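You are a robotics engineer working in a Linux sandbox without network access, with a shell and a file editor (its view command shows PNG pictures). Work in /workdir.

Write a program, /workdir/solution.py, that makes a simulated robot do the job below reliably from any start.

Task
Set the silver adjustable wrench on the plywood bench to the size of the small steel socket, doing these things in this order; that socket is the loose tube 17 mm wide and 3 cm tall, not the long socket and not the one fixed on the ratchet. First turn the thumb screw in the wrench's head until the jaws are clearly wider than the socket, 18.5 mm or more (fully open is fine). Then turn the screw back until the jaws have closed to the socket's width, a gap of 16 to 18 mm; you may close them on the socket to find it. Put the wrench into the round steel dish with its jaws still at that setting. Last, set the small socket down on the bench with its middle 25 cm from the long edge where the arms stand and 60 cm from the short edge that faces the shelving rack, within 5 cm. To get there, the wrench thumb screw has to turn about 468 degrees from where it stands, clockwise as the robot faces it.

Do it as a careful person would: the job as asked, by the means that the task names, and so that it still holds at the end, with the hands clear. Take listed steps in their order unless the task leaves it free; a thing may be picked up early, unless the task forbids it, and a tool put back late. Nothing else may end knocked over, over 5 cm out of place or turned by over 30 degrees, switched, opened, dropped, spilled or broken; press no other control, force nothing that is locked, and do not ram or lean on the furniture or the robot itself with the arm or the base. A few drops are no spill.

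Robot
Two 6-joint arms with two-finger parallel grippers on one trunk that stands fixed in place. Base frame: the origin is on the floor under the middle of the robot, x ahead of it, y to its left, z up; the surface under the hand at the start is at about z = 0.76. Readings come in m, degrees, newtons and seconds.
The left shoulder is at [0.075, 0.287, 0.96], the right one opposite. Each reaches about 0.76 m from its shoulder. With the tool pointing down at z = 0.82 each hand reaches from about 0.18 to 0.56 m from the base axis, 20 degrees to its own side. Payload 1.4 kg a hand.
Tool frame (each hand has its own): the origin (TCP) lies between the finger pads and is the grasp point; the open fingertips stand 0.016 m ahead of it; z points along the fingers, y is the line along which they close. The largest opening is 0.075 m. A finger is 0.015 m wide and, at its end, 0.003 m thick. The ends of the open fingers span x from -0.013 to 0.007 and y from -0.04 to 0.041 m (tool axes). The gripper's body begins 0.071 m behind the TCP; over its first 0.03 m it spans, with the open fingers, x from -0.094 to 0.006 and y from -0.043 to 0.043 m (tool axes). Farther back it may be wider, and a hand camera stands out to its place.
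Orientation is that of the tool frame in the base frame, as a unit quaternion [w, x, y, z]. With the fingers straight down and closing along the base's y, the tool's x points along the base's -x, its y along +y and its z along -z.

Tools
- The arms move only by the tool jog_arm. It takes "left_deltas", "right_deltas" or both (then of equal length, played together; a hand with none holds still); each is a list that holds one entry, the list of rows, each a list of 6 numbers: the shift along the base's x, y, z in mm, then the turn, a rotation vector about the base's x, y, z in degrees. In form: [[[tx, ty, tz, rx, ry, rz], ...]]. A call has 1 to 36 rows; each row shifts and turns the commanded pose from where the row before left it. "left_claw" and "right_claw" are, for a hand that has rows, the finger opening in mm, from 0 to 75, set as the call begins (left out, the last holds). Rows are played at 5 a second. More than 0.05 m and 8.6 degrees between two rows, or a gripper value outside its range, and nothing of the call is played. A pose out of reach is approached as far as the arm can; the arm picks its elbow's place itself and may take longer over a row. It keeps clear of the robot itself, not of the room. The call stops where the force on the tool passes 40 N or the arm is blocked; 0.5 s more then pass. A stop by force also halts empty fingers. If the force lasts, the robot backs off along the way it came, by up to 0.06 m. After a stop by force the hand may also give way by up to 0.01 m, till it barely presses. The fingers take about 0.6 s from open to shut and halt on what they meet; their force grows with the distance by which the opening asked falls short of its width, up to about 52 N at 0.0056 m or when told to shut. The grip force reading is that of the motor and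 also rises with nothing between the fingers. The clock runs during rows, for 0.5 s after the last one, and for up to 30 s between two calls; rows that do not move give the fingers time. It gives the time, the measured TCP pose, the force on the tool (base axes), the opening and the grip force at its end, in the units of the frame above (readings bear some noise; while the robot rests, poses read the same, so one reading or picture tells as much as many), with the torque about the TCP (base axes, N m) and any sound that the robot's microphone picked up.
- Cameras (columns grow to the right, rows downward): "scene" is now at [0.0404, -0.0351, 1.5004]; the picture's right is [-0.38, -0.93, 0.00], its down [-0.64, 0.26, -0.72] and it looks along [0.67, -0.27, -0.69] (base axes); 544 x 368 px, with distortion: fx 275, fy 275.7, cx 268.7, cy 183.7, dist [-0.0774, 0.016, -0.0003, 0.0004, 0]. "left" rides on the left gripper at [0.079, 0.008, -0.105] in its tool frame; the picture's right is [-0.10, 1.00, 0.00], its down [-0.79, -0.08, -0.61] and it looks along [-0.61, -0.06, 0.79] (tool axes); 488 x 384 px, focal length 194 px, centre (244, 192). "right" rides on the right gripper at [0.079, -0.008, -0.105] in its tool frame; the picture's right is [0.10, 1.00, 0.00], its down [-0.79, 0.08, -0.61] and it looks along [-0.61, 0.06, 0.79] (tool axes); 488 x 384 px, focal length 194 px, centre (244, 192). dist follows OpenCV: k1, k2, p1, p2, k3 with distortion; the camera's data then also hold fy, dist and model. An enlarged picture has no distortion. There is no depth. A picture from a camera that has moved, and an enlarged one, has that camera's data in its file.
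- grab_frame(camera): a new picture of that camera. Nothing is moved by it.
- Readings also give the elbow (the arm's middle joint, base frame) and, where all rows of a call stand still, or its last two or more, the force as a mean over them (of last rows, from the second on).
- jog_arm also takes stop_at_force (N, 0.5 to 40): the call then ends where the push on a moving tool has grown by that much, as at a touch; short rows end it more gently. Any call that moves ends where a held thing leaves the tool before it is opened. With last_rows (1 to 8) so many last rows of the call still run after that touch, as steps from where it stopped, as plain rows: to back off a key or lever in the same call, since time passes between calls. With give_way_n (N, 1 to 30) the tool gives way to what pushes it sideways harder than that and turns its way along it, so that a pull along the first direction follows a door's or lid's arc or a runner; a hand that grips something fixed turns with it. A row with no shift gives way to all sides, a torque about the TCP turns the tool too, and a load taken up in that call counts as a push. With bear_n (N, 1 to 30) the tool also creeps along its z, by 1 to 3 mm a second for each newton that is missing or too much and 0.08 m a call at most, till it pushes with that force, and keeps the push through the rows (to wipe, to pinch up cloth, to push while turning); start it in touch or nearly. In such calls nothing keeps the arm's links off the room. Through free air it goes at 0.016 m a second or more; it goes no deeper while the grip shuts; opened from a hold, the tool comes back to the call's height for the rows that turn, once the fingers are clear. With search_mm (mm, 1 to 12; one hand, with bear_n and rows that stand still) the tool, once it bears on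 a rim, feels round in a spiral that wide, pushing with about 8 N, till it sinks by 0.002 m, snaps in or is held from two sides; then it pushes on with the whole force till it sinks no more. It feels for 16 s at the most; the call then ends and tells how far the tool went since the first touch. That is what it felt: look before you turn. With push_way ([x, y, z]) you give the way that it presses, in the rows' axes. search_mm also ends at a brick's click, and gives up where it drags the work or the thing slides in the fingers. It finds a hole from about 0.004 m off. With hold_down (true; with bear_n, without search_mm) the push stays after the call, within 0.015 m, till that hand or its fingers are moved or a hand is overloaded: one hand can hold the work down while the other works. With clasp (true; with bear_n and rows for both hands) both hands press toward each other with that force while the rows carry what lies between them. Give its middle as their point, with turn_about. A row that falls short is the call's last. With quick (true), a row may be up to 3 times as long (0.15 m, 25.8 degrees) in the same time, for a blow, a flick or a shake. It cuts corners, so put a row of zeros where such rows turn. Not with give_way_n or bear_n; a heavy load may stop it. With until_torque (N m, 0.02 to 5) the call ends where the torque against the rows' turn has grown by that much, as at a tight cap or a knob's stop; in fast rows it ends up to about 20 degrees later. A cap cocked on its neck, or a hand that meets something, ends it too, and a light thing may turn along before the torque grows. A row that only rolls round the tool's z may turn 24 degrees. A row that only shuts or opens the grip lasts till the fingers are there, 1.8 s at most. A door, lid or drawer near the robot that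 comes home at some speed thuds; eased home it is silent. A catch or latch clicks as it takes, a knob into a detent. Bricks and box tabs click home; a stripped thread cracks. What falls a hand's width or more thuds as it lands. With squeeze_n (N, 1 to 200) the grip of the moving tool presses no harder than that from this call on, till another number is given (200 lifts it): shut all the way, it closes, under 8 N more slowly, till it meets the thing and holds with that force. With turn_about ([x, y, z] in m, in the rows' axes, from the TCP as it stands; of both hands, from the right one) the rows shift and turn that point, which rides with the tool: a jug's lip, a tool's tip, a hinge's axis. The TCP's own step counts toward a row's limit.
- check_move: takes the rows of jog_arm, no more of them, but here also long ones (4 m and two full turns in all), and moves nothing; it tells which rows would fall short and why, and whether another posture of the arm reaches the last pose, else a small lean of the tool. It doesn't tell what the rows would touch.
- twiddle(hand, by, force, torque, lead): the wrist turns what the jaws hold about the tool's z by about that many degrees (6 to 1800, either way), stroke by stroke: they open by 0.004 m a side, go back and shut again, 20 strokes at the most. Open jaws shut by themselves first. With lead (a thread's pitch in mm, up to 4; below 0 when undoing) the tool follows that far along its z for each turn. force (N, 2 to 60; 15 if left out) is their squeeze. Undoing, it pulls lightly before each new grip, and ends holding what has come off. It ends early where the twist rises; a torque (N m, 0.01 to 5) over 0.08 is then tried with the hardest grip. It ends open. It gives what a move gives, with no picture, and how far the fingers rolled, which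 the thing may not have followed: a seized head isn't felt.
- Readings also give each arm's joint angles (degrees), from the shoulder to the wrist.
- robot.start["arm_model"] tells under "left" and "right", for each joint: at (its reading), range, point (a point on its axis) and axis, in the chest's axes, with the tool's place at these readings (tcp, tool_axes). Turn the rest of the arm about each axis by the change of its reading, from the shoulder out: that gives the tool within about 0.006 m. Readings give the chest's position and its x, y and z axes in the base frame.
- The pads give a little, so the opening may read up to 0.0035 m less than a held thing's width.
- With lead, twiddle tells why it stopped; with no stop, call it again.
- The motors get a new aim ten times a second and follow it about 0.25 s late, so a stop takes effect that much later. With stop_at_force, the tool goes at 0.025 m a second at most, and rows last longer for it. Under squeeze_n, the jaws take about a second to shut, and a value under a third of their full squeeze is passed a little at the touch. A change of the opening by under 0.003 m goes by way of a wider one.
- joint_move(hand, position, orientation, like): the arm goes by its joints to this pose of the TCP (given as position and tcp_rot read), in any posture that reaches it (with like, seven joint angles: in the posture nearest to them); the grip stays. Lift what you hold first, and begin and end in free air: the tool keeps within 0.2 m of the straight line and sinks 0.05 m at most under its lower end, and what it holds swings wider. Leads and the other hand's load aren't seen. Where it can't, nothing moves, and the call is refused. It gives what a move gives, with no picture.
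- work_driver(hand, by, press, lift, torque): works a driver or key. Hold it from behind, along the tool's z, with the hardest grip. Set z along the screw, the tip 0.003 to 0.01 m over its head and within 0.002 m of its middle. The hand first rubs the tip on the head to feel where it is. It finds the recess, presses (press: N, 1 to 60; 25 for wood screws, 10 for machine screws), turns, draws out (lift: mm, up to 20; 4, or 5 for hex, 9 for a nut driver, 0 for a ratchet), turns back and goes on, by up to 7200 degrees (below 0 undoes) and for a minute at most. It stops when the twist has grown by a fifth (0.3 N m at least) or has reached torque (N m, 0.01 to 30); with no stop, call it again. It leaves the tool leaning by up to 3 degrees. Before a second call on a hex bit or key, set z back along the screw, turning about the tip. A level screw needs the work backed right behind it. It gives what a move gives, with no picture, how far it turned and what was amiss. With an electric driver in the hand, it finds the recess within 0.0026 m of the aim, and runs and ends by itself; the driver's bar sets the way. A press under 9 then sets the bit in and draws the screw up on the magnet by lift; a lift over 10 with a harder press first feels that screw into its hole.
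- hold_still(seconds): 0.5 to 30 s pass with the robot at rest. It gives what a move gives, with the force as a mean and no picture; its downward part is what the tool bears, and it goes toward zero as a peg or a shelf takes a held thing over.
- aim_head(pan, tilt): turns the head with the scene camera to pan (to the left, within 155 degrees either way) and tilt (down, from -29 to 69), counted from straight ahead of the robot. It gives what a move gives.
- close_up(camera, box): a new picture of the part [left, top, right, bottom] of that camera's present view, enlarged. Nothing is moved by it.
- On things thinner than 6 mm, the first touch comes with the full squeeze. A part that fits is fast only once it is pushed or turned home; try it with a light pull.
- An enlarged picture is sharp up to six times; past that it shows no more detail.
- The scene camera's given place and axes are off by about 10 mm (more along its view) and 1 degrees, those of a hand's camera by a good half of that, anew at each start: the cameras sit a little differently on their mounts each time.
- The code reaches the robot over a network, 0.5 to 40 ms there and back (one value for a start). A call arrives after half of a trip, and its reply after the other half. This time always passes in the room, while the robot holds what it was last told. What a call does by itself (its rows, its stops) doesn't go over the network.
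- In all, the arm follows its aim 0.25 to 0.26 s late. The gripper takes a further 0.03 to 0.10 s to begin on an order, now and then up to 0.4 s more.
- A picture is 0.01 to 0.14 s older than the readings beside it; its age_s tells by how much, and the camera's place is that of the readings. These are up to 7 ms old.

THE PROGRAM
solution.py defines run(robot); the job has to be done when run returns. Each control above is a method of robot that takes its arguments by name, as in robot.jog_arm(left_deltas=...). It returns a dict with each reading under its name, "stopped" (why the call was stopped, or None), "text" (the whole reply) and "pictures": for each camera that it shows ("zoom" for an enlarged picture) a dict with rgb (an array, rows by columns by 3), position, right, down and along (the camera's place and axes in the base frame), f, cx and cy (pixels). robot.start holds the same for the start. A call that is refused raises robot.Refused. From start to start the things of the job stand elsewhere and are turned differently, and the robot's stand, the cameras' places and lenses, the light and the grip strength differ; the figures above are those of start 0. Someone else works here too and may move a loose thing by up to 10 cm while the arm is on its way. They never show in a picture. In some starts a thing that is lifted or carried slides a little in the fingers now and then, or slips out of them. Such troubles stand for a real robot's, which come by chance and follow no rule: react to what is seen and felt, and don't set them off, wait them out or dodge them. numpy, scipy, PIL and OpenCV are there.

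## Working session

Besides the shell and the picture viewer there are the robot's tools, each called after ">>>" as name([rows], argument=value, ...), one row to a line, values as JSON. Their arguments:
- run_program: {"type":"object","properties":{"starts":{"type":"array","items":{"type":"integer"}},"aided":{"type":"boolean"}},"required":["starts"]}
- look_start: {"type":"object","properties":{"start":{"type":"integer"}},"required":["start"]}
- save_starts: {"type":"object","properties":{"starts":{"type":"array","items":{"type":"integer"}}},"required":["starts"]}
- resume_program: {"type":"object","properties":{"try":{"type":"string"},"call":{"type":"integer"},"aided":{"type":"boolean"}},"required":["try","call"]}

Start 0 reads:
clock: 0.0
left_position: [0.2577, 0.0897, 0.9936]
left_tcp_rot: [0.001, 0.002, 1.0, -0.002]
left_contact_force: [0.4, 0.5, -0.3]
left_ft_torque: [0.02, 0.02, 0.01]
left_opening: 0.0749
left_grasp_force: 0.0
left_joint angles: [41.0, 10.4, 0.0, 90.0, 79.3, 90.0, 40.8]
left_elbow: [0.1101, 0.2547, 1.2165]
right_position: [0.2974, -0.1515, 0.9936]
right_tcp_rot: [0.003, 0.0, 1.0, 0.005]
right_contact_force: [-0.4, 0.4, -0.9]
right_ft_torque: [0.01, 0.02, 0.01]
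right_opening: 0.0749
right_grasp_force: 0.1
right_joint angles: [27.6, 9.6, 0.0, 91.0, 78.8, 89.6, 27.6]
right_elbow: [0.1159, -0.2704, 1.2242]
chest position: [-0.0, 0.0001, 0.9601]
chest axes: [[1.0, -0.0002, 0.0], [0.0002, 1.0, 0.0], [0.0, 0.0, 1.0]]
head pan, tilt: [-22.1, 43.7]
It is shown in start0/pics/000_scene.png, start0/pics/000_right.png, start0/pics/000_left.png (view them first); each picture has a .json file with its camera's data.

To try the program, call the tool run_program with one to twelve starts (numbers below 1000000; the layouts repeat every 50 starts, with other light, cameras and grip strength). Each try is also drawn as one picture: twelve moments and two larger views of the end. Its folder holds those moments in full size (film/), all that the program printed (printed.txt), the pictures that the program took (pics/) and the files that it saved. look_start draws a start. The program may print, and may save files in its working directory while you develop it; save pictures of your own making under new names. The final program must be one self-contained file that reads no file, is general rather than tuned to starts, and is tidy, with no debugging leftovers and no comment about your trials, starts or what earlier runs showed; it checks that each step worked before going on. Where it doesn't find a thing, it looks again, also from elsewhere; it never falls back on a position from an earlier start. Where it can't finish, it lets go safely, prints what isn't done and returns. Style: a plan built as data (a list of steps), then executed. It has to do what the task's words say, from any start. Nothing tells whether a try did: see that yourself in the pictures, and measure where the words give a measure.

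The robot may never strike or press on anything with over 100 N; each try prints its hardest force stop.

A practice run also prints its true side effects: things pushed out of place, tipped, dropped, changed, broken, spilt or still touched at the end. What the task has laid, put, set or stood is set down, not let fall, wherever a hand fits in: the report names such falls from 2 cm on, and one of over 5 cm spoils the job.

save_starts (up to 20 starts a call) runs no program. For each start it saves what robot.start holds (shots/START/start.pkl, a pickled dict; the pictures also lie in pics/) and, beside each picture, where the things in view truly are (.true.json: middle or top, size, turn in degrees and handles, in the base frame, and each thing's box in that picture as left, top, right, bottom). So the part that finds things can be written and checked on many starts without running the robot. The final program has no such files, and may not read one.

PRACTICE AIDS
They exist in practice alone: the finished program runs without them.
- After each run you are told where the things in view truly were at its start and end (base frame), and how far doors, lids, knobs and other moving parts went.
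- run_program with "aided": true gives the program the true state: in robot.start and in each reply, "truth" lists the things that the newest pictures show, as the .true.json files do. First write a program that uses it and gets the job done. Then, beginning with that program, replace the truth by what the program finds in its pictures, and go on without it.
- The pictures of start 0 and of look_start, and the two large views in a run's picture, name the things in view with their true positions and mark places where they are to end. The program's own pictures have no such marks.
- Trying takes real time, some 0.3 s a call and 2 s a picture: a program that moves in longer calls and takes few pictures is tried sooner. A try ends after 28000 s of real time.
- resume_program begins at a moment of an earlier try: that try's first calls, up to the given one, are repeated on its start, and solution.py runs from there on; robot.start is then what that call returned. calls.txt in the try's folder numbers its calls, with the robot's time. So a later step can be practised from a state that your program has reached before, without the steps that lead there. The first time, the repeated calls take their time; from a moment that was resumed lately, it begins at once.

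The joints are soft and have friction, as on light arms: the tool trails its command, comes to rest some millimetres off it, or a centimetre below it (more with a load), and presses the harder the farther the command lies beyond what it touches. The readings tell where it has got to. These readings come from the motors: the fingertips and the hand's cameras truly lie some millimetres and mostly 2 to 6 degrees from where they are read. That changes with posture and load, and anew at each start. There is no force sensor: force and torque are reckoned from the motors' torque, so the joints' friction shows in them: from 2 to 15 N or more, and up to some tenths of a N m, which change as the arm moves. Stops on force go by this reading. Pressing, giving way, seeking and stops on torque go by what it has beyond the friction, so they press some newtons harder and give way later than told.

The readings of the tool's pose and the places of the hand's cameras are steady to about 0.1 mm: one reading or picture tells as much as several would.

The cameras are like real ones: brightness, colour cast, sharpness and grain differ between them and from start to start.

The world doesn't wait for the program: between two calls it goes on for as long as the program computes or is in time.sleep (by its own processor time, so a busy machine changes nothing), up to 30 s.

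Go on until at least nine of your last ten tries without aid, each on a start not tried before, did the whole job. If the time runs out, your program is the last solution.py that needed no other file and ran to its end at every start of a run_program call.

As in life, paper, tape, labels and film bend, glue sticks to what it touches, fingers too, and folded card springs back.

```bash
cd /workdir; ls -laR . | head -50; cat start0/pics/*.json; nproc; free -g; python3 -c "import cv2, scipy, numpy; print(cv2.__version__, scipy.__version__, numpy.__version__)"; pip list 2>/dev/null
```

```text
.:
total 16
drwxr-xr-x  4 agent agent 4096 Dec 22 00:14 .
drwxr-xr-x 22 root  root  4096 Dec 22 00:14 ..
drwxr-xr-x  2 agent agent 4096 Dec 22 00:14 pics
drwxr-xr-x  3 agent agent 4096 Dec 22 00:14 start0

./pics:
total 8
drwxr-xr-x 2 agent agent 4096 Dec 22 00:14 .
drwxr-xr-x 4 agent agent 4096 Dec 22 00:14 ..

./start0:
total 12
drwxr-xr-x 3 agent agent 4096 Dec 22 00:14 .
drwxr-xr-x 4 agent agent 4096 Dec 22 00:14 ..
drwxr-xr-x 2 agent agent 4096 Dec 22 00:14 pics

./start0/pics:
total 860
drwxr-xr-x 2 agent agent   4096 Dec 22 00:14 .
drwxr-xr-x 3 agent agent   4096 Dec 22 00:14 ..
-rw-r--r-- 1 agent agent    199 Jan  1  1970 000_left.json
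-rw-r--r-- 1 agent agent 280073 Jan  1  1970 000_left.png
-rw-r--r-- 1 agent agent    199 Jan  1  1970 000_right.json
-rw-r--r-- 1 agent agent 263755 Jan  1  1970 000_right.png
-rw-r--r-- 1 agent agent    278 Jan  1  1970 000_scene.json
-rw-r--r-- 1 agent agent 310372 Jan  1  1970 000_scene.png
{"position": [0.1777, 0.0989, 1.0993], "right": [0.1032, 0.9946, -0.0034], "down": [0.7847, -0.0792, 0.6147], "along": [0.6112, -0.066, -0.7887], "f": 194.4, "cx": 244.0, "cy": 192.0, "age_s": 0.032}{"position": [0.2181, -0.1606, 1.0975], "right": [-0.0958, 0.9953, 0.0093], "down": [0.7828, 0.0696, 0.6184], "along": [0.6149, 0.0665, -0.7857], "f": 194.4, "cx": 244.0, "cy": 192.0, "age_s": 0.044}{"position": [0.0404, -0.0351, 1.5004], "right": [-0.3756, -0.9268, 0.0], "down": [-0.6407, 0.2597, -0.7225], "along": [0.6696, -0.2714, -0.6914], "f": 275.0, "cx": 268.7, "cy": 183.7, "fy": 275.7, "dist": [-0.0774, 0.016, -0.0003, 0.0004, 0], "model": "radial", "age_s": 0.019}2
               total        used        free      shared  buff/cache   available
Mem:               3           0           3           0           0           3
Swap:              0           0           0
4.12.0 1.16.1 2.3.5
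```

View /workdir/start0/pics/000_scene.png

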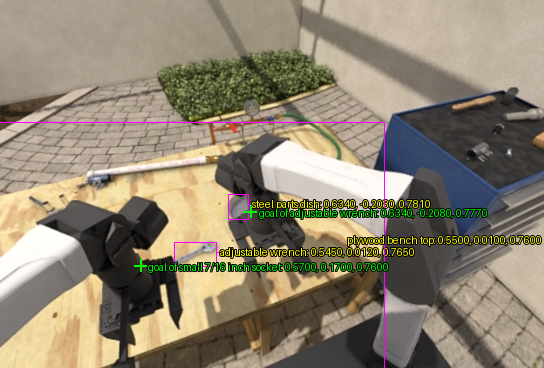

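View /workdir/start0/pics/000_right.png

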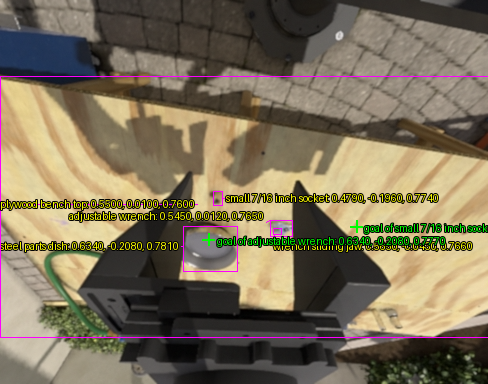

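View /workdir/start0/pics/000_left.png

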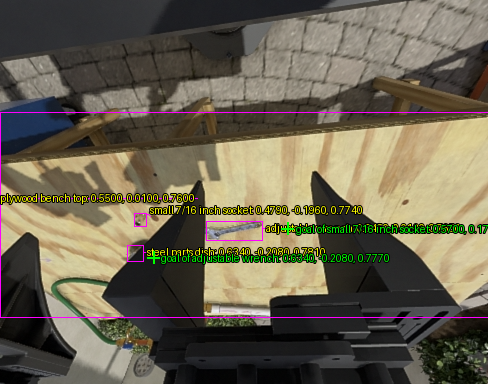

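>>> save_starts(starts=[0,1,2,3,4,5,6,7,8,9,10,11,12,13,14,15,16,17,18,19])

```text
shots/0: start.pkl, pics/000_scene.true.json, pics/000_right.true.json, pics/000_left.true.json
shots/1: start.pkl, pics/000_scene.true.json, pics/000_right.true.json, pics/000_left.true.json
shots/2: start.pkl, pics/000_scene.true.json, pics/000_right.true.json, pics/000_left.true.json
shots/3: start.pkl, pics/000_scene.true.json, pics/000_right.true.json, pics/000_left.true.json
shots/4: start.pkl, pics/000_scene.true.json, pics/000_right.true.json, pics/000_left.true.json
shots/5: start.pkl, pics/000_scene.true.json, pics/000_right.true.json, pics/000_left.true.json
shots/6: start.pkl, pics/000_scene.true.json, pics/000_right.true.json, pics/000_left.true.json
shots/7: start.pkl, pics/000_scene.true.json, pics/000_right.true.json, pics/000_left.true.json
shots/8: start.pkl, pics/000_scene.true.json, pics/000_right.true.json, pics/000_left.true.json
shots/9: start.pkl, pics/000_scene.true.json, pics/000_right.true.json, pics/000_left.true.json
shots/10: start.pkl, pics/000_scene.true.json, pics/000_right.true.json, pics/000_left.true.json
shots/11: start.pkl, pics/000_scene.true.json, pics/000_right.true.json, pics/000_left.true.json
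shots/12: start.pkl, pics/000_scene.true.json, pics/000_right.true.json, pics/000_left.true.json
shots/13: start.pkl, pics/000_scene.true.json, pics/000_right.true.json, pics/000_left.true.json
shots/14: start.pkl, pics/000_scene.true.json, pics/000_right.true.json, pics/000_left.true.json
shots/15: start.pkl, pics/000_scene.true.json, pics/000_right.true.json, pics/000_left.true.json
shots/16: start.pkl, pics/000_scene.true.json, pics/000_right.true.json, pics/000_left.true.json
shots/17: start.pkl, pics/000_scene.true.json, pics/000_right.true.json, pics/000_left.true.json
start 18: the simulator could not run this start; take another
shots/19: start.pkl, pics/000_scene.true.json, pics/000_right.true.json, pics/000_left.true.json
```

>>> look_start(start=1)

```text
clock: 0.0
left_position: [0.302, 0.1454, 1.0174]
left_tcp_rot: [0.004, 0.0, 1.0, 0.003]
left_contact_force: [0.1, 0.1, -1.2]
left_ft_torque: [0.0, 0.0, 0.01]
left_opening: 0.0752
left_grasp_force: 0.0
left_joint angles: [28.6, 12.0, 0.0, 82.6, 85.1, 90.5, 28.7]
left_elbow: [0.1269, 0.267, 1.2199]
right_position: [0.3032, -0.1375, 1.0165]
right_tcp_rot: [0.0, -0.001, 1.0, 0.003]
right_contact_force: [0.3, 1.0, -0.7]
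right_ft_torque: [-0.01, 0.03, -0.01]
right_opening: 0.0748
right_grasp_force: 0.1
right_joint angles: [29.4, 13.2, 0.0, 81.4, 85.2, 89.7, 29.3]
right_elbow: [0.1301, -0.2626, 1.2166]
chest position: [-0.0, 0.0001, 0.96]
chest axes: [[1.0, 0.0, 0.0], [0.0, 1.0, 0.0], [0.0, 0.0, 1.0]]
head pan, tilt: [15.4, 68.8]
pictures: runs/002_start1/pics/000_scene.png, runs/002_start1/pics/000_right.png, runs/002_start1/pics/000_left.png
```

```bash
cd /workdir; cat shots/0/pics/*.true.json; python3 -c "
import pickle
d=pickle.load(open('shots/0/start.pkl','rb'))
import pprint
for k,v in d.items():
    if k=='pictures':
        for c,p in v.items(): print(c,{a:(b if a!='rgb' else b.shape) for a,b in p.items()})
    else: print(k); pprint.pprint(v,width=200)
"
```

```text
{"time_s": 0.0, "things": [{"name": "adjustable wrench", "centre": [0.545, 0.012, 0.765], "size": [0.152, 0.041, 0.011], "yaw": -82.0, "tilt": 1, "foot_top_z": [0.757, 0.772], "box": [206, 221, 262, 240]}, {"name": "steel parts dish", "centre": [0.634, -0.208, 0.781], "size": [0.15, 0.146, 0.042], "yaw": 155.0, "tilt": 0, "foot_top_z": [0.76, 0.802], "box": [127, 245, 143, 261]}, {"name": "small 7/16 inch socket", "centre": [0.479, -0.196, 0.774], "size": [0.017, 0.017, 0.028], "yaw": -81.0, "tilt": 0, "foot_top_z": [0.76, 0.788], "box": [134, 213, 146, 226]}, {"name": "plywood bench top", "top": [0.55, 0.01, 0.76], "size": [1.44, 0.42], "yaw": -90.0, "box": [0, 112, 488, 317]}, {"name": "wrench sliding jaw", "centre": [0.565, -0.043, 0.766], "moves": "slides", "axis": [0.83, 0.55, 0.0], "now": 0.0157, "shut_open": [0.0, 0.022]}]}{"time_s": 0.0, "things": [{"name": "adjustable wrench", "centre": [0.545, 0.012, 0.765], "size": [0.152, 0.041, 0.011], "yaw": -82.0, "tilt": 1, "foot_top_z": [0.757, 0.772], "box": [270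, 220, 292, 236]}, {"name": "steel parts dish", "centre": [0.634, -0.208, 0.781], "size": [0.15, 0.146, 0.042], "yaw": 155.0, "tilt": 0, "foot_top_z": [0.76, 0.802], "box": [183, 226, 237, 271]}, {"name": "small 7/16 inch socket", "centre": [0.479, -0.196, 0.774], "size": [0.017, 0.017, 0.028], "yaw": -81.0, "tilt": 0, "foot_top_z": [0.76, 0.788], "box": [213, 191, 222, 205]}, {"name": "plywood bench top", "top": [0.55, 0.01, 0.76], "size": [1.44, 0.42], "yaw": -90.0, "box": [0, 76, 488, 337]}, {"name": "wrench sliding jaw", "centre": [0.565, -0.043, 0.766], "moves": "slides", "axis": [0.83, 0.55, 0.0], "now": 0.0157, "shut_open": [0.0, 0.022], "box": [273, 228, 281, 234]}]}{"time_s": 0.0, "things": [{"name": "adjustable wrench", "centre": [0.545, 0.012, 0.765], "size": [0.152, 0.041, 0.011], "yaw": -82.0, "tilt": 1, "foot_top_z": [0.757, 0.772], "box": [174, 242, 216, 266]}, {"name": "steel parts dish", "centre": [0.634, -0.208, 0.781], "size": [0.15, 0.146, 0.042], "yaw": 155.0, "tilt": 0, "foot_top_z": [0.76, 0.802], "box": [228, 194, 248, 219]}, {"name": "small 7/16 inch socket", "centre": [0.479, -0.196, 0.774], "size": [0.017, 0.017, 0.028], "yaw": -81.0, "tilt": 0, "foot_top_z": [0.76, 0.788]}, {"name": "plywood bench top", "top": [0.55, 0.01, 0.76], "size": [1.44, 0.42], "yaw": -90.0, "box": [-13, 122, 384, 381]}, {"name": "wrench sliding jaw", "centre": [0.565, -0.043, 0.766], "moves": "slides", "axis": [0.83, 0.55, 0.0], "now": 0.0157, "shut_open": [0.0, 0.022]}]}stopped
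None
text
('clock: 0.0\n'
 'left_position: [0.2577, 0.0897, 0.9936]\n'
 'left_tcp_rot: [0.001, 0.002, 1.0, -0.002]\n'
 'left_contact_force: [0.4, 0.5, -0.3]\n'
 'left_ft_torque: [0.02, 0.02, 0.01]\n'
 'left_opening: 0.0749\n'
 'left_grasp_force: 0.0\n'
 'left_joint angles: [41.0, 10.4, 0.0, 90.0, 79.3, 90.0, 40.8]\n'
 'left_elbow: [0.1101, 0.2547, 1.2165]\n'
 'right_position: [0.2974, -0.1515, 0.9936]\n'
 'right_tcp_rot: [0.003, 0.0, 1.0, 0.005]\n'
 'right_contact_force: [-0.4, 0.4, -0.9]\n'
 'right_ft_torque: [0.01, 0.02, 0.01]\n'
 'right_opening: 0.0749\n'
 'right_grasp_force: 0.1\n'
 'right_joint angles: [27.6, 9.6, 0.0, 91.0, 78.8, 89.6, 27.6]\n'
 'right_elbow: [0.1159, -0.2704, 1.2242]\n'
 'chest position: [-0.0, 0.0001, 0.9601]\n'
 'chest axes: [[1.0, -0.0002, 0.0], [0.0002, 1.0, 0.0], [0.0, 0.0, 1.0]]\n'
 'head pan, tilt: [-22.1, 43.7]')
clock
0.0
left_position
[0.2577, 0.0897, 0.9936]
left_tcp_rot
[0.001, 0.002, 1.0, -0.002]
left_contact_force
[0.4, 0.5, -0.3]
left_ft_torque
[0.02, 0.02, 0.01]
left_opening
0.0749
left_grasp_force
0.0
left_joint angles
[41.0, 10.4, 0.0, 90.0, 79.3, 90.0, 40.8]
left_elbow
[0.1101, 0.2547, 1.2165]
right_position
[0.2974, -0.1515, 0.9936]
right_tcp_rot
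[0.003, 0.0, 1.0, 0.005]
right_contact_force
[-0.4, 0.4, -0.9]
right_ft_torque
[0.01, 0.02, 0.01]
right_opening
0.0749
right_grasp_force
0.1
right_joint angles
[27.6, 9.6, 0.0, 91.0, 78.8, 89.6, 27.6]
right_elbow
[0.1159, -0.2704, 1.2242]
chest position
[-0.0, 0.0001, 0.9601]
chest axes
[[1.0, -0.0002, 0.0], [0.0002, 1.0, 0.0], [0.0, 0.0, 1.0]]
head pan, tilt
[-22.1, 43.7]
scene {'position': array([ 0.0404, -0.0351,  1.5004]), 'right': array([-0.3756, -0.9268,  0.    ]), 'down': array([-0.6407,  0.2597, -0.7225]), 'along': array([ 0.6696, -0.2714, -0.6914]), 'f': 275.0, 'cx': 268.7, 'cy': 183.7, 'fy': 275.7, 'dist': array([-0.0774,  0.016 , -0.0003,  0.0004,  0.    ]), 'model': 'radial', 'age_s': 0.019, 'rgb': (368, 544, 3)}
right {'position': array([ 0.2181, -0.1606,  1.0975]), 'right': array([-0.0958,  0.9953,  0.0093]), 'down': array([0.7828, 0.0696, 0.6184]), 'along': array([ 0.6149,  0.0665, -0.7857]), 'f': 194.4, 'cx': 244.0, 'cy': 192.0, 'age_s': 0.044, 'rgb': (384, 488, 3)}
left {'position': array([0.1777, 0.0989, 1.0993]), 'right': array([ 0.1032,  0.9946, -0.0034]), 'down': array([ 0.7847, -0.0792,  0.6147]), 'along': array([ 0.6112, -0.066 , -0.7887]), 'f': 194.4, 'cx': 244.0, 'cy': 192.0, 'age_s': 0.032, 'rgb': (384, 488, 3)}
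arm_model
{'left': {'at': [41.05, 10.44, 0.0, 90.05, 79.3, 89.98, 40.83],
          'axis': [[0.0, 0.0, -1.0], [0.6567, 0.7542, 0.0], [0.0, 0.0, 0.0], [0.6567, 0.7542, 0.0], [0.6567, 0.7542, 0.0], [0.7542, -0.6566, 0.0037], [-0.0026, 0.0027, 1.0]],
          'point': [[0.06, 0.3, -0.0409], [0.0751, 0.2868, 0.0], [0.0751, 0.2868, 0.0], [0.1111, 0.2554, 0.2596], [0.3011, 0.0901, 0.274], [0.3311, 0.064, 0.2002], [0.3014, 0.0898, 0.1647]],
          'range': [[-148.0, 173.0], [-88.0, 118.0], [0.0, 0.0], [2.0, 175.0], [-88.0, 88.0], [2.0, 178.0], [-118.0, 118.0]],
          'slides': [False, False, False, False, False, False, False],
          'tcp': [0.2577, 0.0896, 0.0336],
          'tool_axes': [[-1.0, 0.0038, -0.0026], [0.0038, 1.0, -0.0027], [0.0026, -0.0027, -1.0]]},
 'right': {'at': [27.62, 9.56, 0.0, 91.04, 78.77, 89.61, 27.64],
           'axis': [[0.0, 0.0, 1.0], [-0.4636, 0.886, 0.0], [0.0, 0.0, 0.0], [-0.4636, 0.886, 0.0], [-0.4636, 0.886, 0.0], [-0.886, -0.4636, -0.011], [0.0066, 0.0112, -0.9999]],
           'point': [[0.06, -0.3, -0.0409], [0.0777, -0.2907, 0.0], [0.0777, -0.2907, 0.0], [0.1166, -0.2704, 0.2603], [0.3397, -0.1536, 0.2742], [0.3755, -0.1349, 0.2007], [0.3407, -0.1528, 0.1649]],
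           'range': [[-148.0, 173.0], [-88.0, 118.0], [0.0, 0.0], [2.0, 175.0], [-88.0, 88.0], [2.0, 178.0], [-118.0, 118.0]],
           'slides': [False, False, False, False, False, False, False],
           'tcp': [0.2976, -0.1514, 0.0337],
           'tool_axes': [[-1.0, 0.0003, -0.0066], [0.0002, 0.9999, 0.0112], [0.0066, 0.0112, -0.9999]]}}
```

```bash
cd /workdir; mkdir -p dev; cat > dev/mont.py <<'E'
import sys,cv2,numpy as np
def mont(ims,cols,out,sc=1):
    h=max(i.shape[0] for i in ims);w=max(i.shape[1] for i in ims)
    rows=(len(ims)+cols-1)//cols
    M=np.zeros((rows*h,cols*w,3),np.uint8)
    for k,i in enumerate(ims):
        if i.ndim==2: i=cv2.cvtColor(i,cv2.COLOR_GRAY2BGR)
        M[k//cols*h:k//cols*h+i.shape[0],k%cols*w:k%cols*w+i.shape[1]]=i
    if sc!=1: M=cv2.resize(M,None,fx=sc,fy=sc,interpolation=cv2.INTER_AREA if sc<1 else cv2.INTER_CUBIC)
    cv2.imwrite(out,M)
if __name__=='__main__':
    out=sys.argv[1];cols=int(sys.argv[2]);sc=float(sys.argv[3])
    mont([cv2.imread(f) for f in sys.argv[4:]],cols,out,sc)
E
python3 dev/mont.py dev/m.png 3 1 shots/{0,1,2,3,4,5,6,7,8,9,10,11}/pics/000_scene.png
```

```text
(no output)
```

View /workdir/dev/m.png

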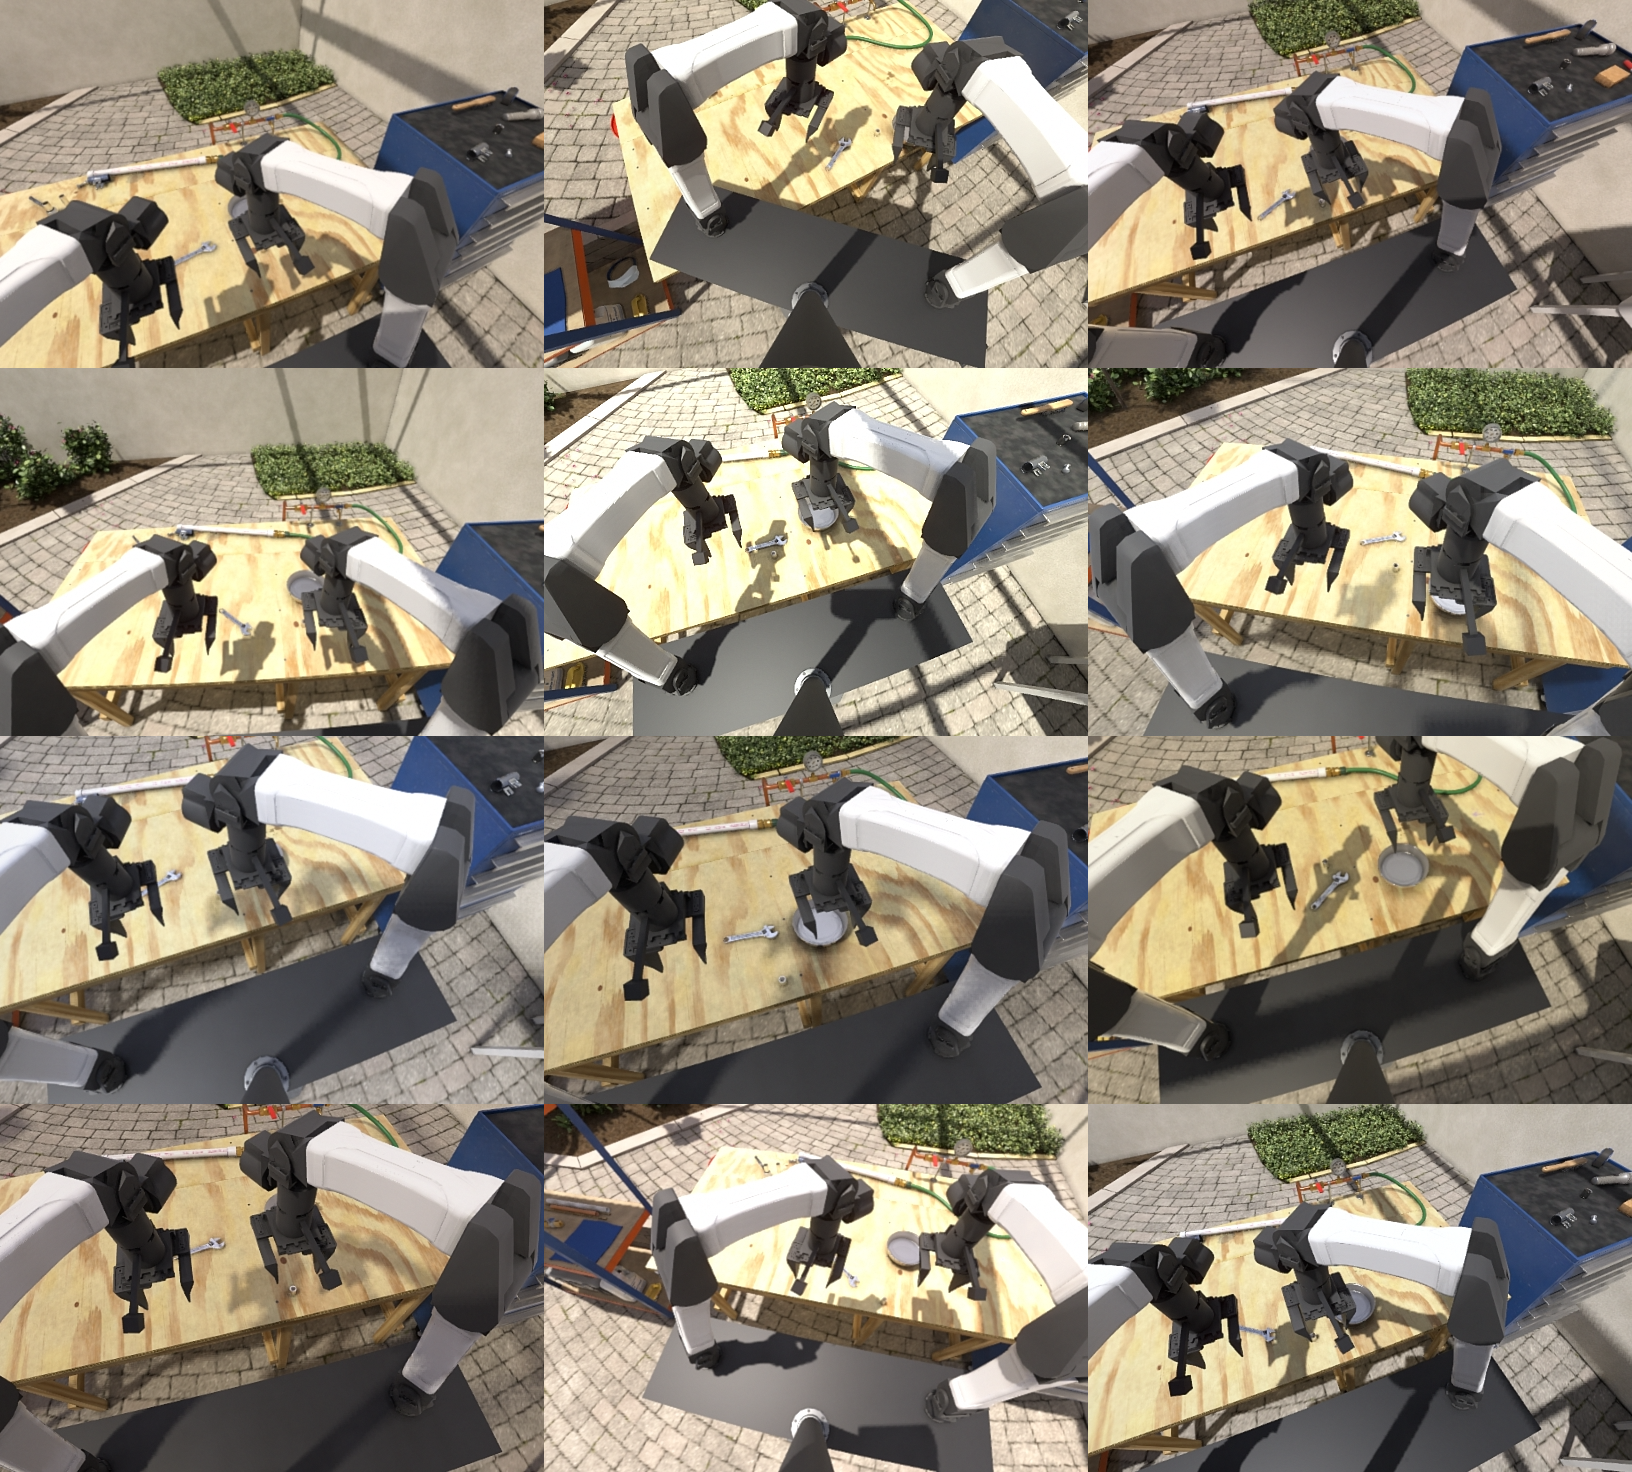

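>>> save_starts(starts=[20,21,22,23,24,25,26,27,28,29,30,31,32,33,34,35,36,37,38,39])

```text
shots/20: start.pkl, pics/000_scene.true.json, pics/000_right.true.json, pics/000_left.true.json
shots/21: start.pkl, pics/000_scene.true.json, pics/000_right.true.json, pics/000_left.true.json
shots/22: start.pkl, pics/000_scene.true.json, pics/000_right.true.json, pics/000_left.true.json
shots/23: start.pkl, pics/000_scene.true.json, pics/000_right.true.json, pics/000_left.true.json
shots/24: start.pkl, pics/000_scene.true.json, pics/000_right.true.json, pics/000_left.true.json
shots/25: start.pkl, pics/000_scene.true.json, pics/000_right.true.json, pics/000_left.true.json
shots/26: start.pkl, pics/000_scene.true.json, pics/000_right.true.json, pics/000_left.true.json
shots/27: start.pkl, pics/000_scene.true.json, pics/000_right.true.json, pics/000_left.true.json
shots/28: start.pkl, pics/000_scene.true.json, pics/000_right.true.json, pics/000_left.true.json
shots/29: start.pkl, pics/000_scene.true.json, pics/000_right.true.json, pics/000_left.true.json
shots/30: start.pkl, pics/000_scene.true.json, pics/000_right.true.json, pics/000_left.true.json
shots/31: start.pkl, pics/000_scene.true.json, pics/000_right.true.json, pics/000_left.true.json
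shots/32: start.pkl, pics/000_scene.true.json, pics/000_right.true.json, pics/000_left.true.json
shots/33: start.pkl, pics/000_scene.true.json, pics/000_right.true.json, pics/000_left.true.json
shots/34: start.pkl, pics/000_scene.true.json, pics/000_right.true.json, pics/000_left.true.json
shots/35: start.pkl, pics/000_scene.true.json, pics/000_right.true.json, pics/000_left.true.json
shots/36: start.pkl, pics/000_scene.true.json, pics/000_right.true.json, pics/000_left.true.json
shots/37: start.pkl, pics/000_scene.true.json, pics/000_right.true.json, pics/000_left.true.json
shots/38: start.pkl, pics/000_scene.true.json, pics/000_right.true.json, pics/000_left.true.json
shots/39: start.pkl, pics/000_scene.true.json, pics/000_right.true.json, pics/000_left.true.json
```

>>> save_starts(starts=[40,41,42,43,44,45,46,47,48,49,68])

```text
shots/40: start.pkl, pics/000_scene.true.json, pics/000_right.true.json, pics/000_left.true.json
shots/41: start.pkl, pics/000_scene.true.json, pics/000_right.true.json, pics/000_left.true.json
shots/42: start.pkl, pics/000_scene.true.json, pics/000_right.true.json, pics/000_left.true.json
shots/43: start.pkl, pics/000_scene.true.json, pics/000_right.true.json, pics/000_left.true.json
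shots/44: start.pkl, pics/000_scene.true.json, pics/000_right.true.json, pics/000_left.true.json
shots/45: start.pkl, pics/000_scene.true.json, pics/000_right.true.json, pics/000_left.true.json
shots/46: start.pkl, pics/000_scene.true.json, pics/000_right.true.json, pics/000_left.true.json
shots/47: start.pkl, pics/000_scene.true.json, pics/000_right.true.json, pics/000_left.true.json
shots/48: start.pkl, pics/000_scene.true.json, pics/000_right.true.json, pics/000_left.true.json
shots/49: start.pkl, pics/000_scene.true.json, pics/000_right.true.json, pics/000_left.true.json
shots/68: start.pkl, pics/000_scene.true.json, pics/000_right.true.json, pics/000_left.true.json
```

```bash
cd /workdir; cat > dev/tab.py <<'E'
import json,glob,os,pickle,numpy as np
names=set()
for s in sorted(int(x) for x in os.listdir('shots')):
    T={}
    for f in glob.glob(f'shots/{s}/pics/*.true.json'):
        for t in json.load(open(f))['things']: T[t['name']]=t; names.add(t['name'])
    if not T: continue
    g=lambda n,k: T.get(n,{}).get(k)
    print(s,'W',g('adjustable wrench','centre'),g('adjustable wrench','yaw'),g('adjustable wrench','size'),'J',g('wrench sliding jaw','centre'),g('wrench sliding jaw','axis'),g('wrench sliding jaw','now'),'D',g('steel parts dish','centre'),'S',g('small 7/16 inch socket','centre'),g('small 7/16 inch socket','tilt'),'B',g('plywood bench top','top'),g('plywood bench top','yaw'),g('plywood bench top','size'))
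print(names)
E
python3 dev/tab.py
```

```text
0 W [0.545, 0.012, 0.765] -82.0 [0.152, 0.041, 0.011] J [0.565, -0.043, 0.766] [0.83, 0.55, 0.0] 0.0157 D [0.634, -0.208, 0.781] S [0.479, -0.196, 0.774] 0 B [0.55, 0.01, 0.76] -90.0 [1.44, 0.42]
1 W [0.425, 0.044, 0.765] -17.0 [0.152, 0.041, 0.011] J None None None D [0.593, -0.192, 0.781] S [0.546, -0.075, 0.774] 0 B [0.559, 0.078, 0.76] -45.0 [1.44, 0.42]
2 W [0.428, 0.102, 0.765] -67.0 [0.152, 0.041, 0.011] J None None None D [0.556, -0.135, 0.781] S [0.372, -0.047, 0.774] 0 B [0.55, 0.06, 0.76] -90.0 [1.44, 0.42]
3 W [0.517, 0.086, 0.765] -134.0 [0.152, 0.041, 0.011] J [0.485, 0.037, 0.766] [0.94, -0.33, 0.0] 0.0157 D [0.624, -0.176, 0.781] S [0.482, -0.144, 0.774] 0 B [0.55, 0.06, 0.76] -90.0 [1.44, 0.42]
4 W [0.426, 0.029, 0.765] -92.0 [0.152, 0.041, 0.011] J [0.435, -0.028, 0.766] [0.92, 0.39, 0.0] 0.0157 D [0.48, -0.184, 0.781] S [0.37, 0.01, 0.774] 0 B [0.45, 0.06, 0.76] -90.0 [1.44, 0.42]
5 W [0.622, 0.029, 0.765] -72.0 [0.152, 0.041, 0.011] J None None None D [0.451, -0.19, 0.781] S [0.51, -0.021, 0.774] 0 B [0.55, 0.06, 0.76] -90.0 [1.44, 0.42]
6 W [0.554, 0.152, 0.765] -74.0 [0.152, 0.041, 0.011] J None None None D [0.524, -0.166, 0.781] S [0.449, -0.019, 0.774] 0 B [0.55, 0.06, 0.76] -90.0 [1.44, 0.42]
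7 W [0.475, 0.031, 0.765] -98.0 [0.152, 0.041, 0.011] J [0.479, -0.027, 0.766] [0.96, 0.29, 0.0] 0.0157 D [0.438, -0.16, 0.781] S [0.312, -0.021, 0.774] 0 B [0.5, 0.06, 0.76] -90.0 [1.44, 0.42]
8 W [0.393, -0.025, 0.765] -56.0 [0.152, 0.041, 0.011] J [0.434, -0.066, 0.766] [0.52, 0.85, 0.0] 0.0157 D [0.394, -0.254, 0.781] S [0.479, -0.037, 0.774] 0 B [0.45, 0.01, 0.76] -90.0 [1.44, 0.42]
9 W [0.586, 0.056, 0.765] -85.0 [0.152, 0.041, 0.011] J None None None D [0.632, -0.227, 0.781] S [0.383, -0.165, 0.774] 0 B [0.55, 0.01, 0.76] -90.0 [1.44, 0.42]
10 W [0.455, -0.022, 0.765] -137.0 [0.152, 0.041, 0.011] J [0.421, -0.07, 0.766] [0.93, -0.37, 0.0] 0.0157 D [0.577, -0.229, 0.781] S [0.358, -0.165, 0.774] 0 B [0.55, -0.04, 0.76] -90.0 [1.44, 0.42]
11 W [0.459, 0.155, 0.765] -126.0 [0.152, 0.041, 0.011] J [0.436, 0.102, 0.766] [0.98, -0.18, 0.0] 0.0157 D [0.425, -0.161, 0.781] S [0.366, -0.015, 0.774] 0 B [0.5, 0.06, 0.76] -90.0 [1.44, 0.42]
12 W [0.441, 0.134, 0.765] -103.0 [0.152, 0.041, 0.011] J [0.439, 0.076, 0.766] [0.98, 0.2, 0.0] 0.0157 D [0.409, -0.121, 0.781] S [0.353, 0.033, 0.774] 0 B [0.5, 0.06, 0.76] -90.0 [1.44, 0.42]
13 W [0.413, 0.007, 0.765] -74.0 [0.152, 0.041, 0.011] J [0.441, -0.044, 0.766] [0.75, 0.66, 0.0] 0.0157 D [0.451, -0.278, 0.781] S [0.241, -0.075, 0.774] 0 B [0.45, -0.04, 0.76] -90.0 [1.44, 0.42]
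14 W [0.432, 0.031, 0.765] -69.0 [0.152, 0.041, 0.011] J None None None D [0.415, -0.189, 0.781] S [0.304, 0.011, 0.774] 0 B [0.45, 0.01, 0.76] -90.0 [1.44, 0.42]
15 W [0.367, -0.034, 0.765] -65.0 [0.152, 0.041, 0.011] J [0.402, -0.081, 0.766] [0.64, 0.77, 0.0] 0.0157 D [0.444, -0.256, 0.781] S [0.553, -0.105, 0.774] 0 B [0.5, 0.01, 0.76] -90.0 [1.44, 0.42]
16 W [0.476, 0.131, 0.765] -147.0 [0.152, 0.041, 0.011] J [0.435, 0.09, 0.766] [0.85, -0.53, 0.0] 0.0157 D [0.565, -0.128, 0.781] S [0.483, 0.014, 0.774] 0 B [0.5, 0.06, 0.76] -90.0 [1.44, 0.42]
17 W [0.517, 0.14, 0.765] -69.0 [0.152, 0.041, 0.011] J None None None D [0.567, -0.141, 0.781] S [0.392, -0.019, 0.774] 0 B [0.5, 0.06, 0.76] -90.0 [1.44, 0.42]
19 W [0.375, 0.107, 0.765] -110.0 [0.152, 0.041, 0.011] J [0.366, 0.049, 0.766] [1.0, 0.08, 0.0] 0.0157 D [0.312, -0.168, 0.781] S [0.255, -0.004, 0.774] 0 B [0.45, 0.01, 0.76] -90.0 [1.44, 0.42]
20 W [0.408, 0.163, 0.765] -109.0 [0.152, 0.041, 0.011] J [0.4, 0.106, 0.766] [0.99, 0.1, 0.0] 0.0157 D [0.588, -0.061, 0.781] S [0.547, 0.057, 0.774] 0 B [0.55, 0.06, 0.76] -90.0 [1.44, 0.42]
21 W [0.568, 0.062, 0.765] -63.0 [0.152, 0.041, 0.011] J None None None D [0.385, -0.089, 0.781] S [0.395, 0.075, 0.774] 0 B [0.55, 0.06, 0.76] -90.0 [1.44, 0.42]
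22 W [0.455, 0.079, 0.765] -45.0 [0.152, 0.041, 0.011] J [0.504, 0.047, 0.766] [0.34, 0.94, 0.0] 0.0157 D [0.458, -0.186, 0.781] S [0.334, -0.119, 0.774] 0 B [0.5, 0.06, 0.76] -90.0 [1.44, 0.42]
23 W [0.294, 0.052, 0.765] -97.0 [0.152, 0.041, 0.011] J [0.299, -0.006, 0.766] [0.95, 0.3, 0.0] 0.0157 D [0.502, -0.151, 0.781] S [0.346, -0.099, 0.774] 0 B [0.5, -0.04, 0.76] -90.0 [1.44, 0.42]
24 W [0.399, 0.038, 0.765] -48.0 [0.152, 0.041, 0.011] J [0.447, 0.004, 0.766] [0.39, 0.92, 0.0] 0.0157 D [0.559, -0.235, 0.781] S [0.508, -0.006, 0.774] 0 B [0.5, 0.01, 0.76] -90.0 [1.44, 0.42]
25 W [0.36, 0.044, 0.765] -65.0 [0.152, 0.041, 0.011] J [0.395, -0.003, 0.766] [0.64, 0.77, 0.0] 0.0157 D [0.427, -0.269, 0.781] S [0.391, -0.155, 0.774] 0 B [0.45, 0.01, 0.76] -90.0 [1.44, 0.42]
26 W [0.375, 0.039, 0.765] -163.0 [0.152, 0.041, 0.011] J [0.323, 0.011, 0.766] [0.67, -0.75, 0.0] 0.0157 D [0.475, -0.217, 0.781] S [0.482, -0.026, 0.774] 0 B [0.45, 0.01, 0.76] -90.0 [1.44, 0.42]
27 W [0.468, 0.104, 0.765] -90.0 [0.152, 0.041, 0.011] J [0.48, 0.047, 0.766] [0.91, 0.42, 0.0] 0.0157 D [0.497, -0.191, 0.781] S [0.293, -0.144, 0.774] 0 B [0.45, 0.01, 0.76] -90.0 [1.44, 0.42]
28 W [0.447, 0.033, 0.765] -84.0 [0.152, 0.041, 0.011] J None None None D [0.402, -0.269, 0.781] S [0.502, -0.001, 0.774] 0 B [0.5, 0.01, 0.76] -90.0 [1.44, 0.42]
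29 W [0.375, -0.017, 0.765] -90.0 [0.152, 0.041, 0.011] J [0.387, -0.074, 0.766] [0.91, 0.42, 0.0] 0.0157 D [0.467, -0.327, 0.781] S [0.265, -0.116, 0.774] 0 B [0.45, -0.04, 0.76] -90.0 [1.44, 0.42]
30 W [0.481, 0.166, 0.765] -76.0 [0.152, 0.041, 0.011] J None None None D [0.422, -0.136, 0.781] S [0.379, 0.07, 0.774] 0 B [0.5, 0.06, 0.76] -90.0 [1.44, 0.42]
31 W [0.532, -0.008, 0.765] -107.0 [0.152, 0.041, 0.011] J [0.527, -0.066, 0.766] [0.99, 0.14, 0.0] 0.0157 D [0.553, -0.234, 0.781] S [0.305, -0.099, 0.774] 0 B [0.5, 0.01, 0.76] -90.0 [1.44, 0.42]
32 W [0.452, 0.109, 0.765] -126.0 [0.152, 0.041, 0.011] J [0.428, 0.056, 0.766] [0.98, -0.19, 0.0] 0.0157 D [0.412, -0.124, 0.781] S [0.283, 0.004, 0.774] 0 B [0.45, 0.06, 0.76] -90.0 [1.44, 0.42]
33 W [0.477, 0.077, 0.765] -151.0 [0.152, 0.041, 0.011] J [0.433, 0.039, 0.766] [0.81, -0.58, 0.0] 0.0157 D [0.575, -0.118, 0.781] S [0.477, -0.048, 0.774] 0 B [0.55, 0.01, 0.76] -90.0 [1.44, 0.42]
34 W [0.338, 0.038, 0.765] -143.0 [0.152, 0.041, 0.011] J [0.299, -0.006, 0.766] [0.88, -0.47, 0.0] 0.0157 D [0.446, -0.204, 0.781] S [0.257, -0.076, 0.774] 0 B [0.45, 0.01, 0.76] -90.0 [1.44, 0.42]
35 W [0.412, 0.073, 0.765] -173.0 [0.152, 0.041, 0.011] J [0.357, 0.054, 0.766] [0.54, -0.84, 0.0] 0.0157 D [0.447, -0.204, 0.781] S [0.368, -0.019, 0.774] 0 B [0.55, 0.06, 0.76] -90.0 [1.44, 0.42]
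36 W [0.47, 0.047, 0.765] -80.0 [0.152, 0.041, 0.011] J [0.491, -0.007, 0.766] [0.82, 0.57, 0.0] 0.0157 D [0.49, -0.283, 0.781] S [0.308, -0.14, 0.774] 0 B [0.5, 0.01, 0.76] -90.0 [1.44, 0.42]
37 W [0.48, 0.128, 0.765] -106.0 [0.152, 0.041, 0.011] J [0.475, 0.07, 0.766] [0.99, 0.16, 0.0] 0.0157 D [0.576, -0.155, 0.781] S [0.559, 0.041, 0.774] 0 B [0.55, 0.01, 0.76] -90.0 [1.44, 0.42]
38 W [0.376, 0.107, 0.765] -46.0 [0.152, 0.041, 0.011] J [0.424, 0.074, 0.766] [0.35, 0.94, 0.0] 0.0157 D [0.48, -0.171, 0.781] S [0.278, 0.01, 0.774] 0 B [0.45, 0.06, 0.76] -90.0 [1.44, 0.42]
39 W [0.47, 0.052, 0.765] -66.0 [0.152, 0.041, 0.011] J None None None D [0.611, -0.183, 0.781] S [0.42, -0.075, 0.774] 0 B [0.55, 0.01, 0.76] -90.0 [1.44, 0.42]
40 W [0.295, 0.019, 0.765] -92.0 [0.152, 0.041, 0.011] J [0.305, -0.038, 0.766] [0.92, 0.39, 0.0] 0.0157 D [0.511, -0.151, 0.781] S [0.261, -0.117, 0.774] 0 B [0.45, 0.01, 0.76] -90.0 [1.44, 0.42]
41 W [0.41, 0.101, 0.765] -159.0 [0.152, 0.041, 0.011] J [0.361, 0.07, 0.766] [0.72, -0.7, 0.0] 0.0157 D [0.432, -0.19, 0.781] S [0.444, -0.008, 0.774] 0 B [0.45, 0.01, 0.76] -90.0 [1.44, 0.42]
42 W [0.5, -0.045, 0.765] -90.0 [0.152, 0.041, 0.011] J [0.511, -0.102, 0.766] [0.91, 0.42, 0.0] 0.0157 D [0.395, -0.327, 0.781] S [0.436, 0.0, 0.774] 0 B [0.5, -0.04, 0.76] -90.0 [1.44, 0.42]
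43 W [0.521, 0.061, 0.765] -133.0 [0.152, 0.041, 0.011] J [0.491, 0.011, 0.766] [0.95, -0.31, 0.0] 0.0157 D [0.353, -0.098, 0.781] S [0.536, -0.077, 0.774] 0 B [0.5, 0.01, 0.76] -90.0 [1.44, 0.42]
44 W [0.343, 0.085, 0.765] -92.0 [0.152, 0.041, 0.011] J [0.353, 0.028, 0.766] [0.92, 0.4, 0.0] 0.0157 D [0.371, -0.203, 0.781] S [0.448, -0.051, 0.774] 0 B [0.5, 0.01, 0.76] -90.0 [1.44, 0.42]
45 W [0.357, 0.053, 0.765] -116.0 [0.152, 0.041, 0.011] J [0.342, -0.003, 0.766] [1.0, -0.02, 0.0] 0.0157 D [0.534, -0.168, 0.781] S [0.335, -0.148, 0.774] 0 B [0.5, -0.04, 0.76] -90.0 [1.44, 0.42]
46 W [0.566, -0.005, 0.765] -74.0 [0.152, 0.041, 0.011] J None None None D [0.561, -0.219, 0.781] S [0.311, -0.129, 0.774] 0 B [0.5, 0.01, 0.76] -90.0 [1.44, 0.42]
47 W [0.473, 0.121, 0.765] -74.0 [0.152, 0.041, 0.011] J None None None D [0.572, -0.112, 0.781] S [0.378, -0.016, 0.774] 0 B [0.5, 0.01, 0.76] -90.0 [1.44, 0.42]
48 W [0.491, -0.081, 0.765] -74.0 [0.152, 0.041, 0.011] J [0.518, -0.132, 0.766] [0.76, 0.66, 0.0] 0.0157 D [0.484, -0.274, 0.781] S [0.306, -0.122, 0.774] 0 B [0.5, -0.04, 0.76] -90.0 [1.44, 0.42]
49 W [0.53, 0.09, 0.765] -142.0 [0.152, 0.041, 0.011] J [0.492, 0.046, 0.766] [0.89, -0.45, 0.0] 0.0157 D [0.5, -0.2, 0.781] S [0.493, -0.071, 0.774] 0 B [0.6, 0.01, 0.76] -90.0 [1.44, 0.42]
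68 W [0.365, 0.042, 0.765] -123.0 [0.152, 0.041, 0.011] J [0.344, -0.012, 0.766] [0.99, -0.14, 0.0] 0.0157 D [0.394, -0.169, 0.781] S [0.526, -0.017, 0.774] 0 B [0.5, 0.01, 0.76] -90.0 [1.44, 0.42]
{'adjustable wrench', 'wrench thumb screw', 'wrench sliding jaw', 'small 7/16 inch socket', 'steel parts dish', 'plywood bench top'}
```

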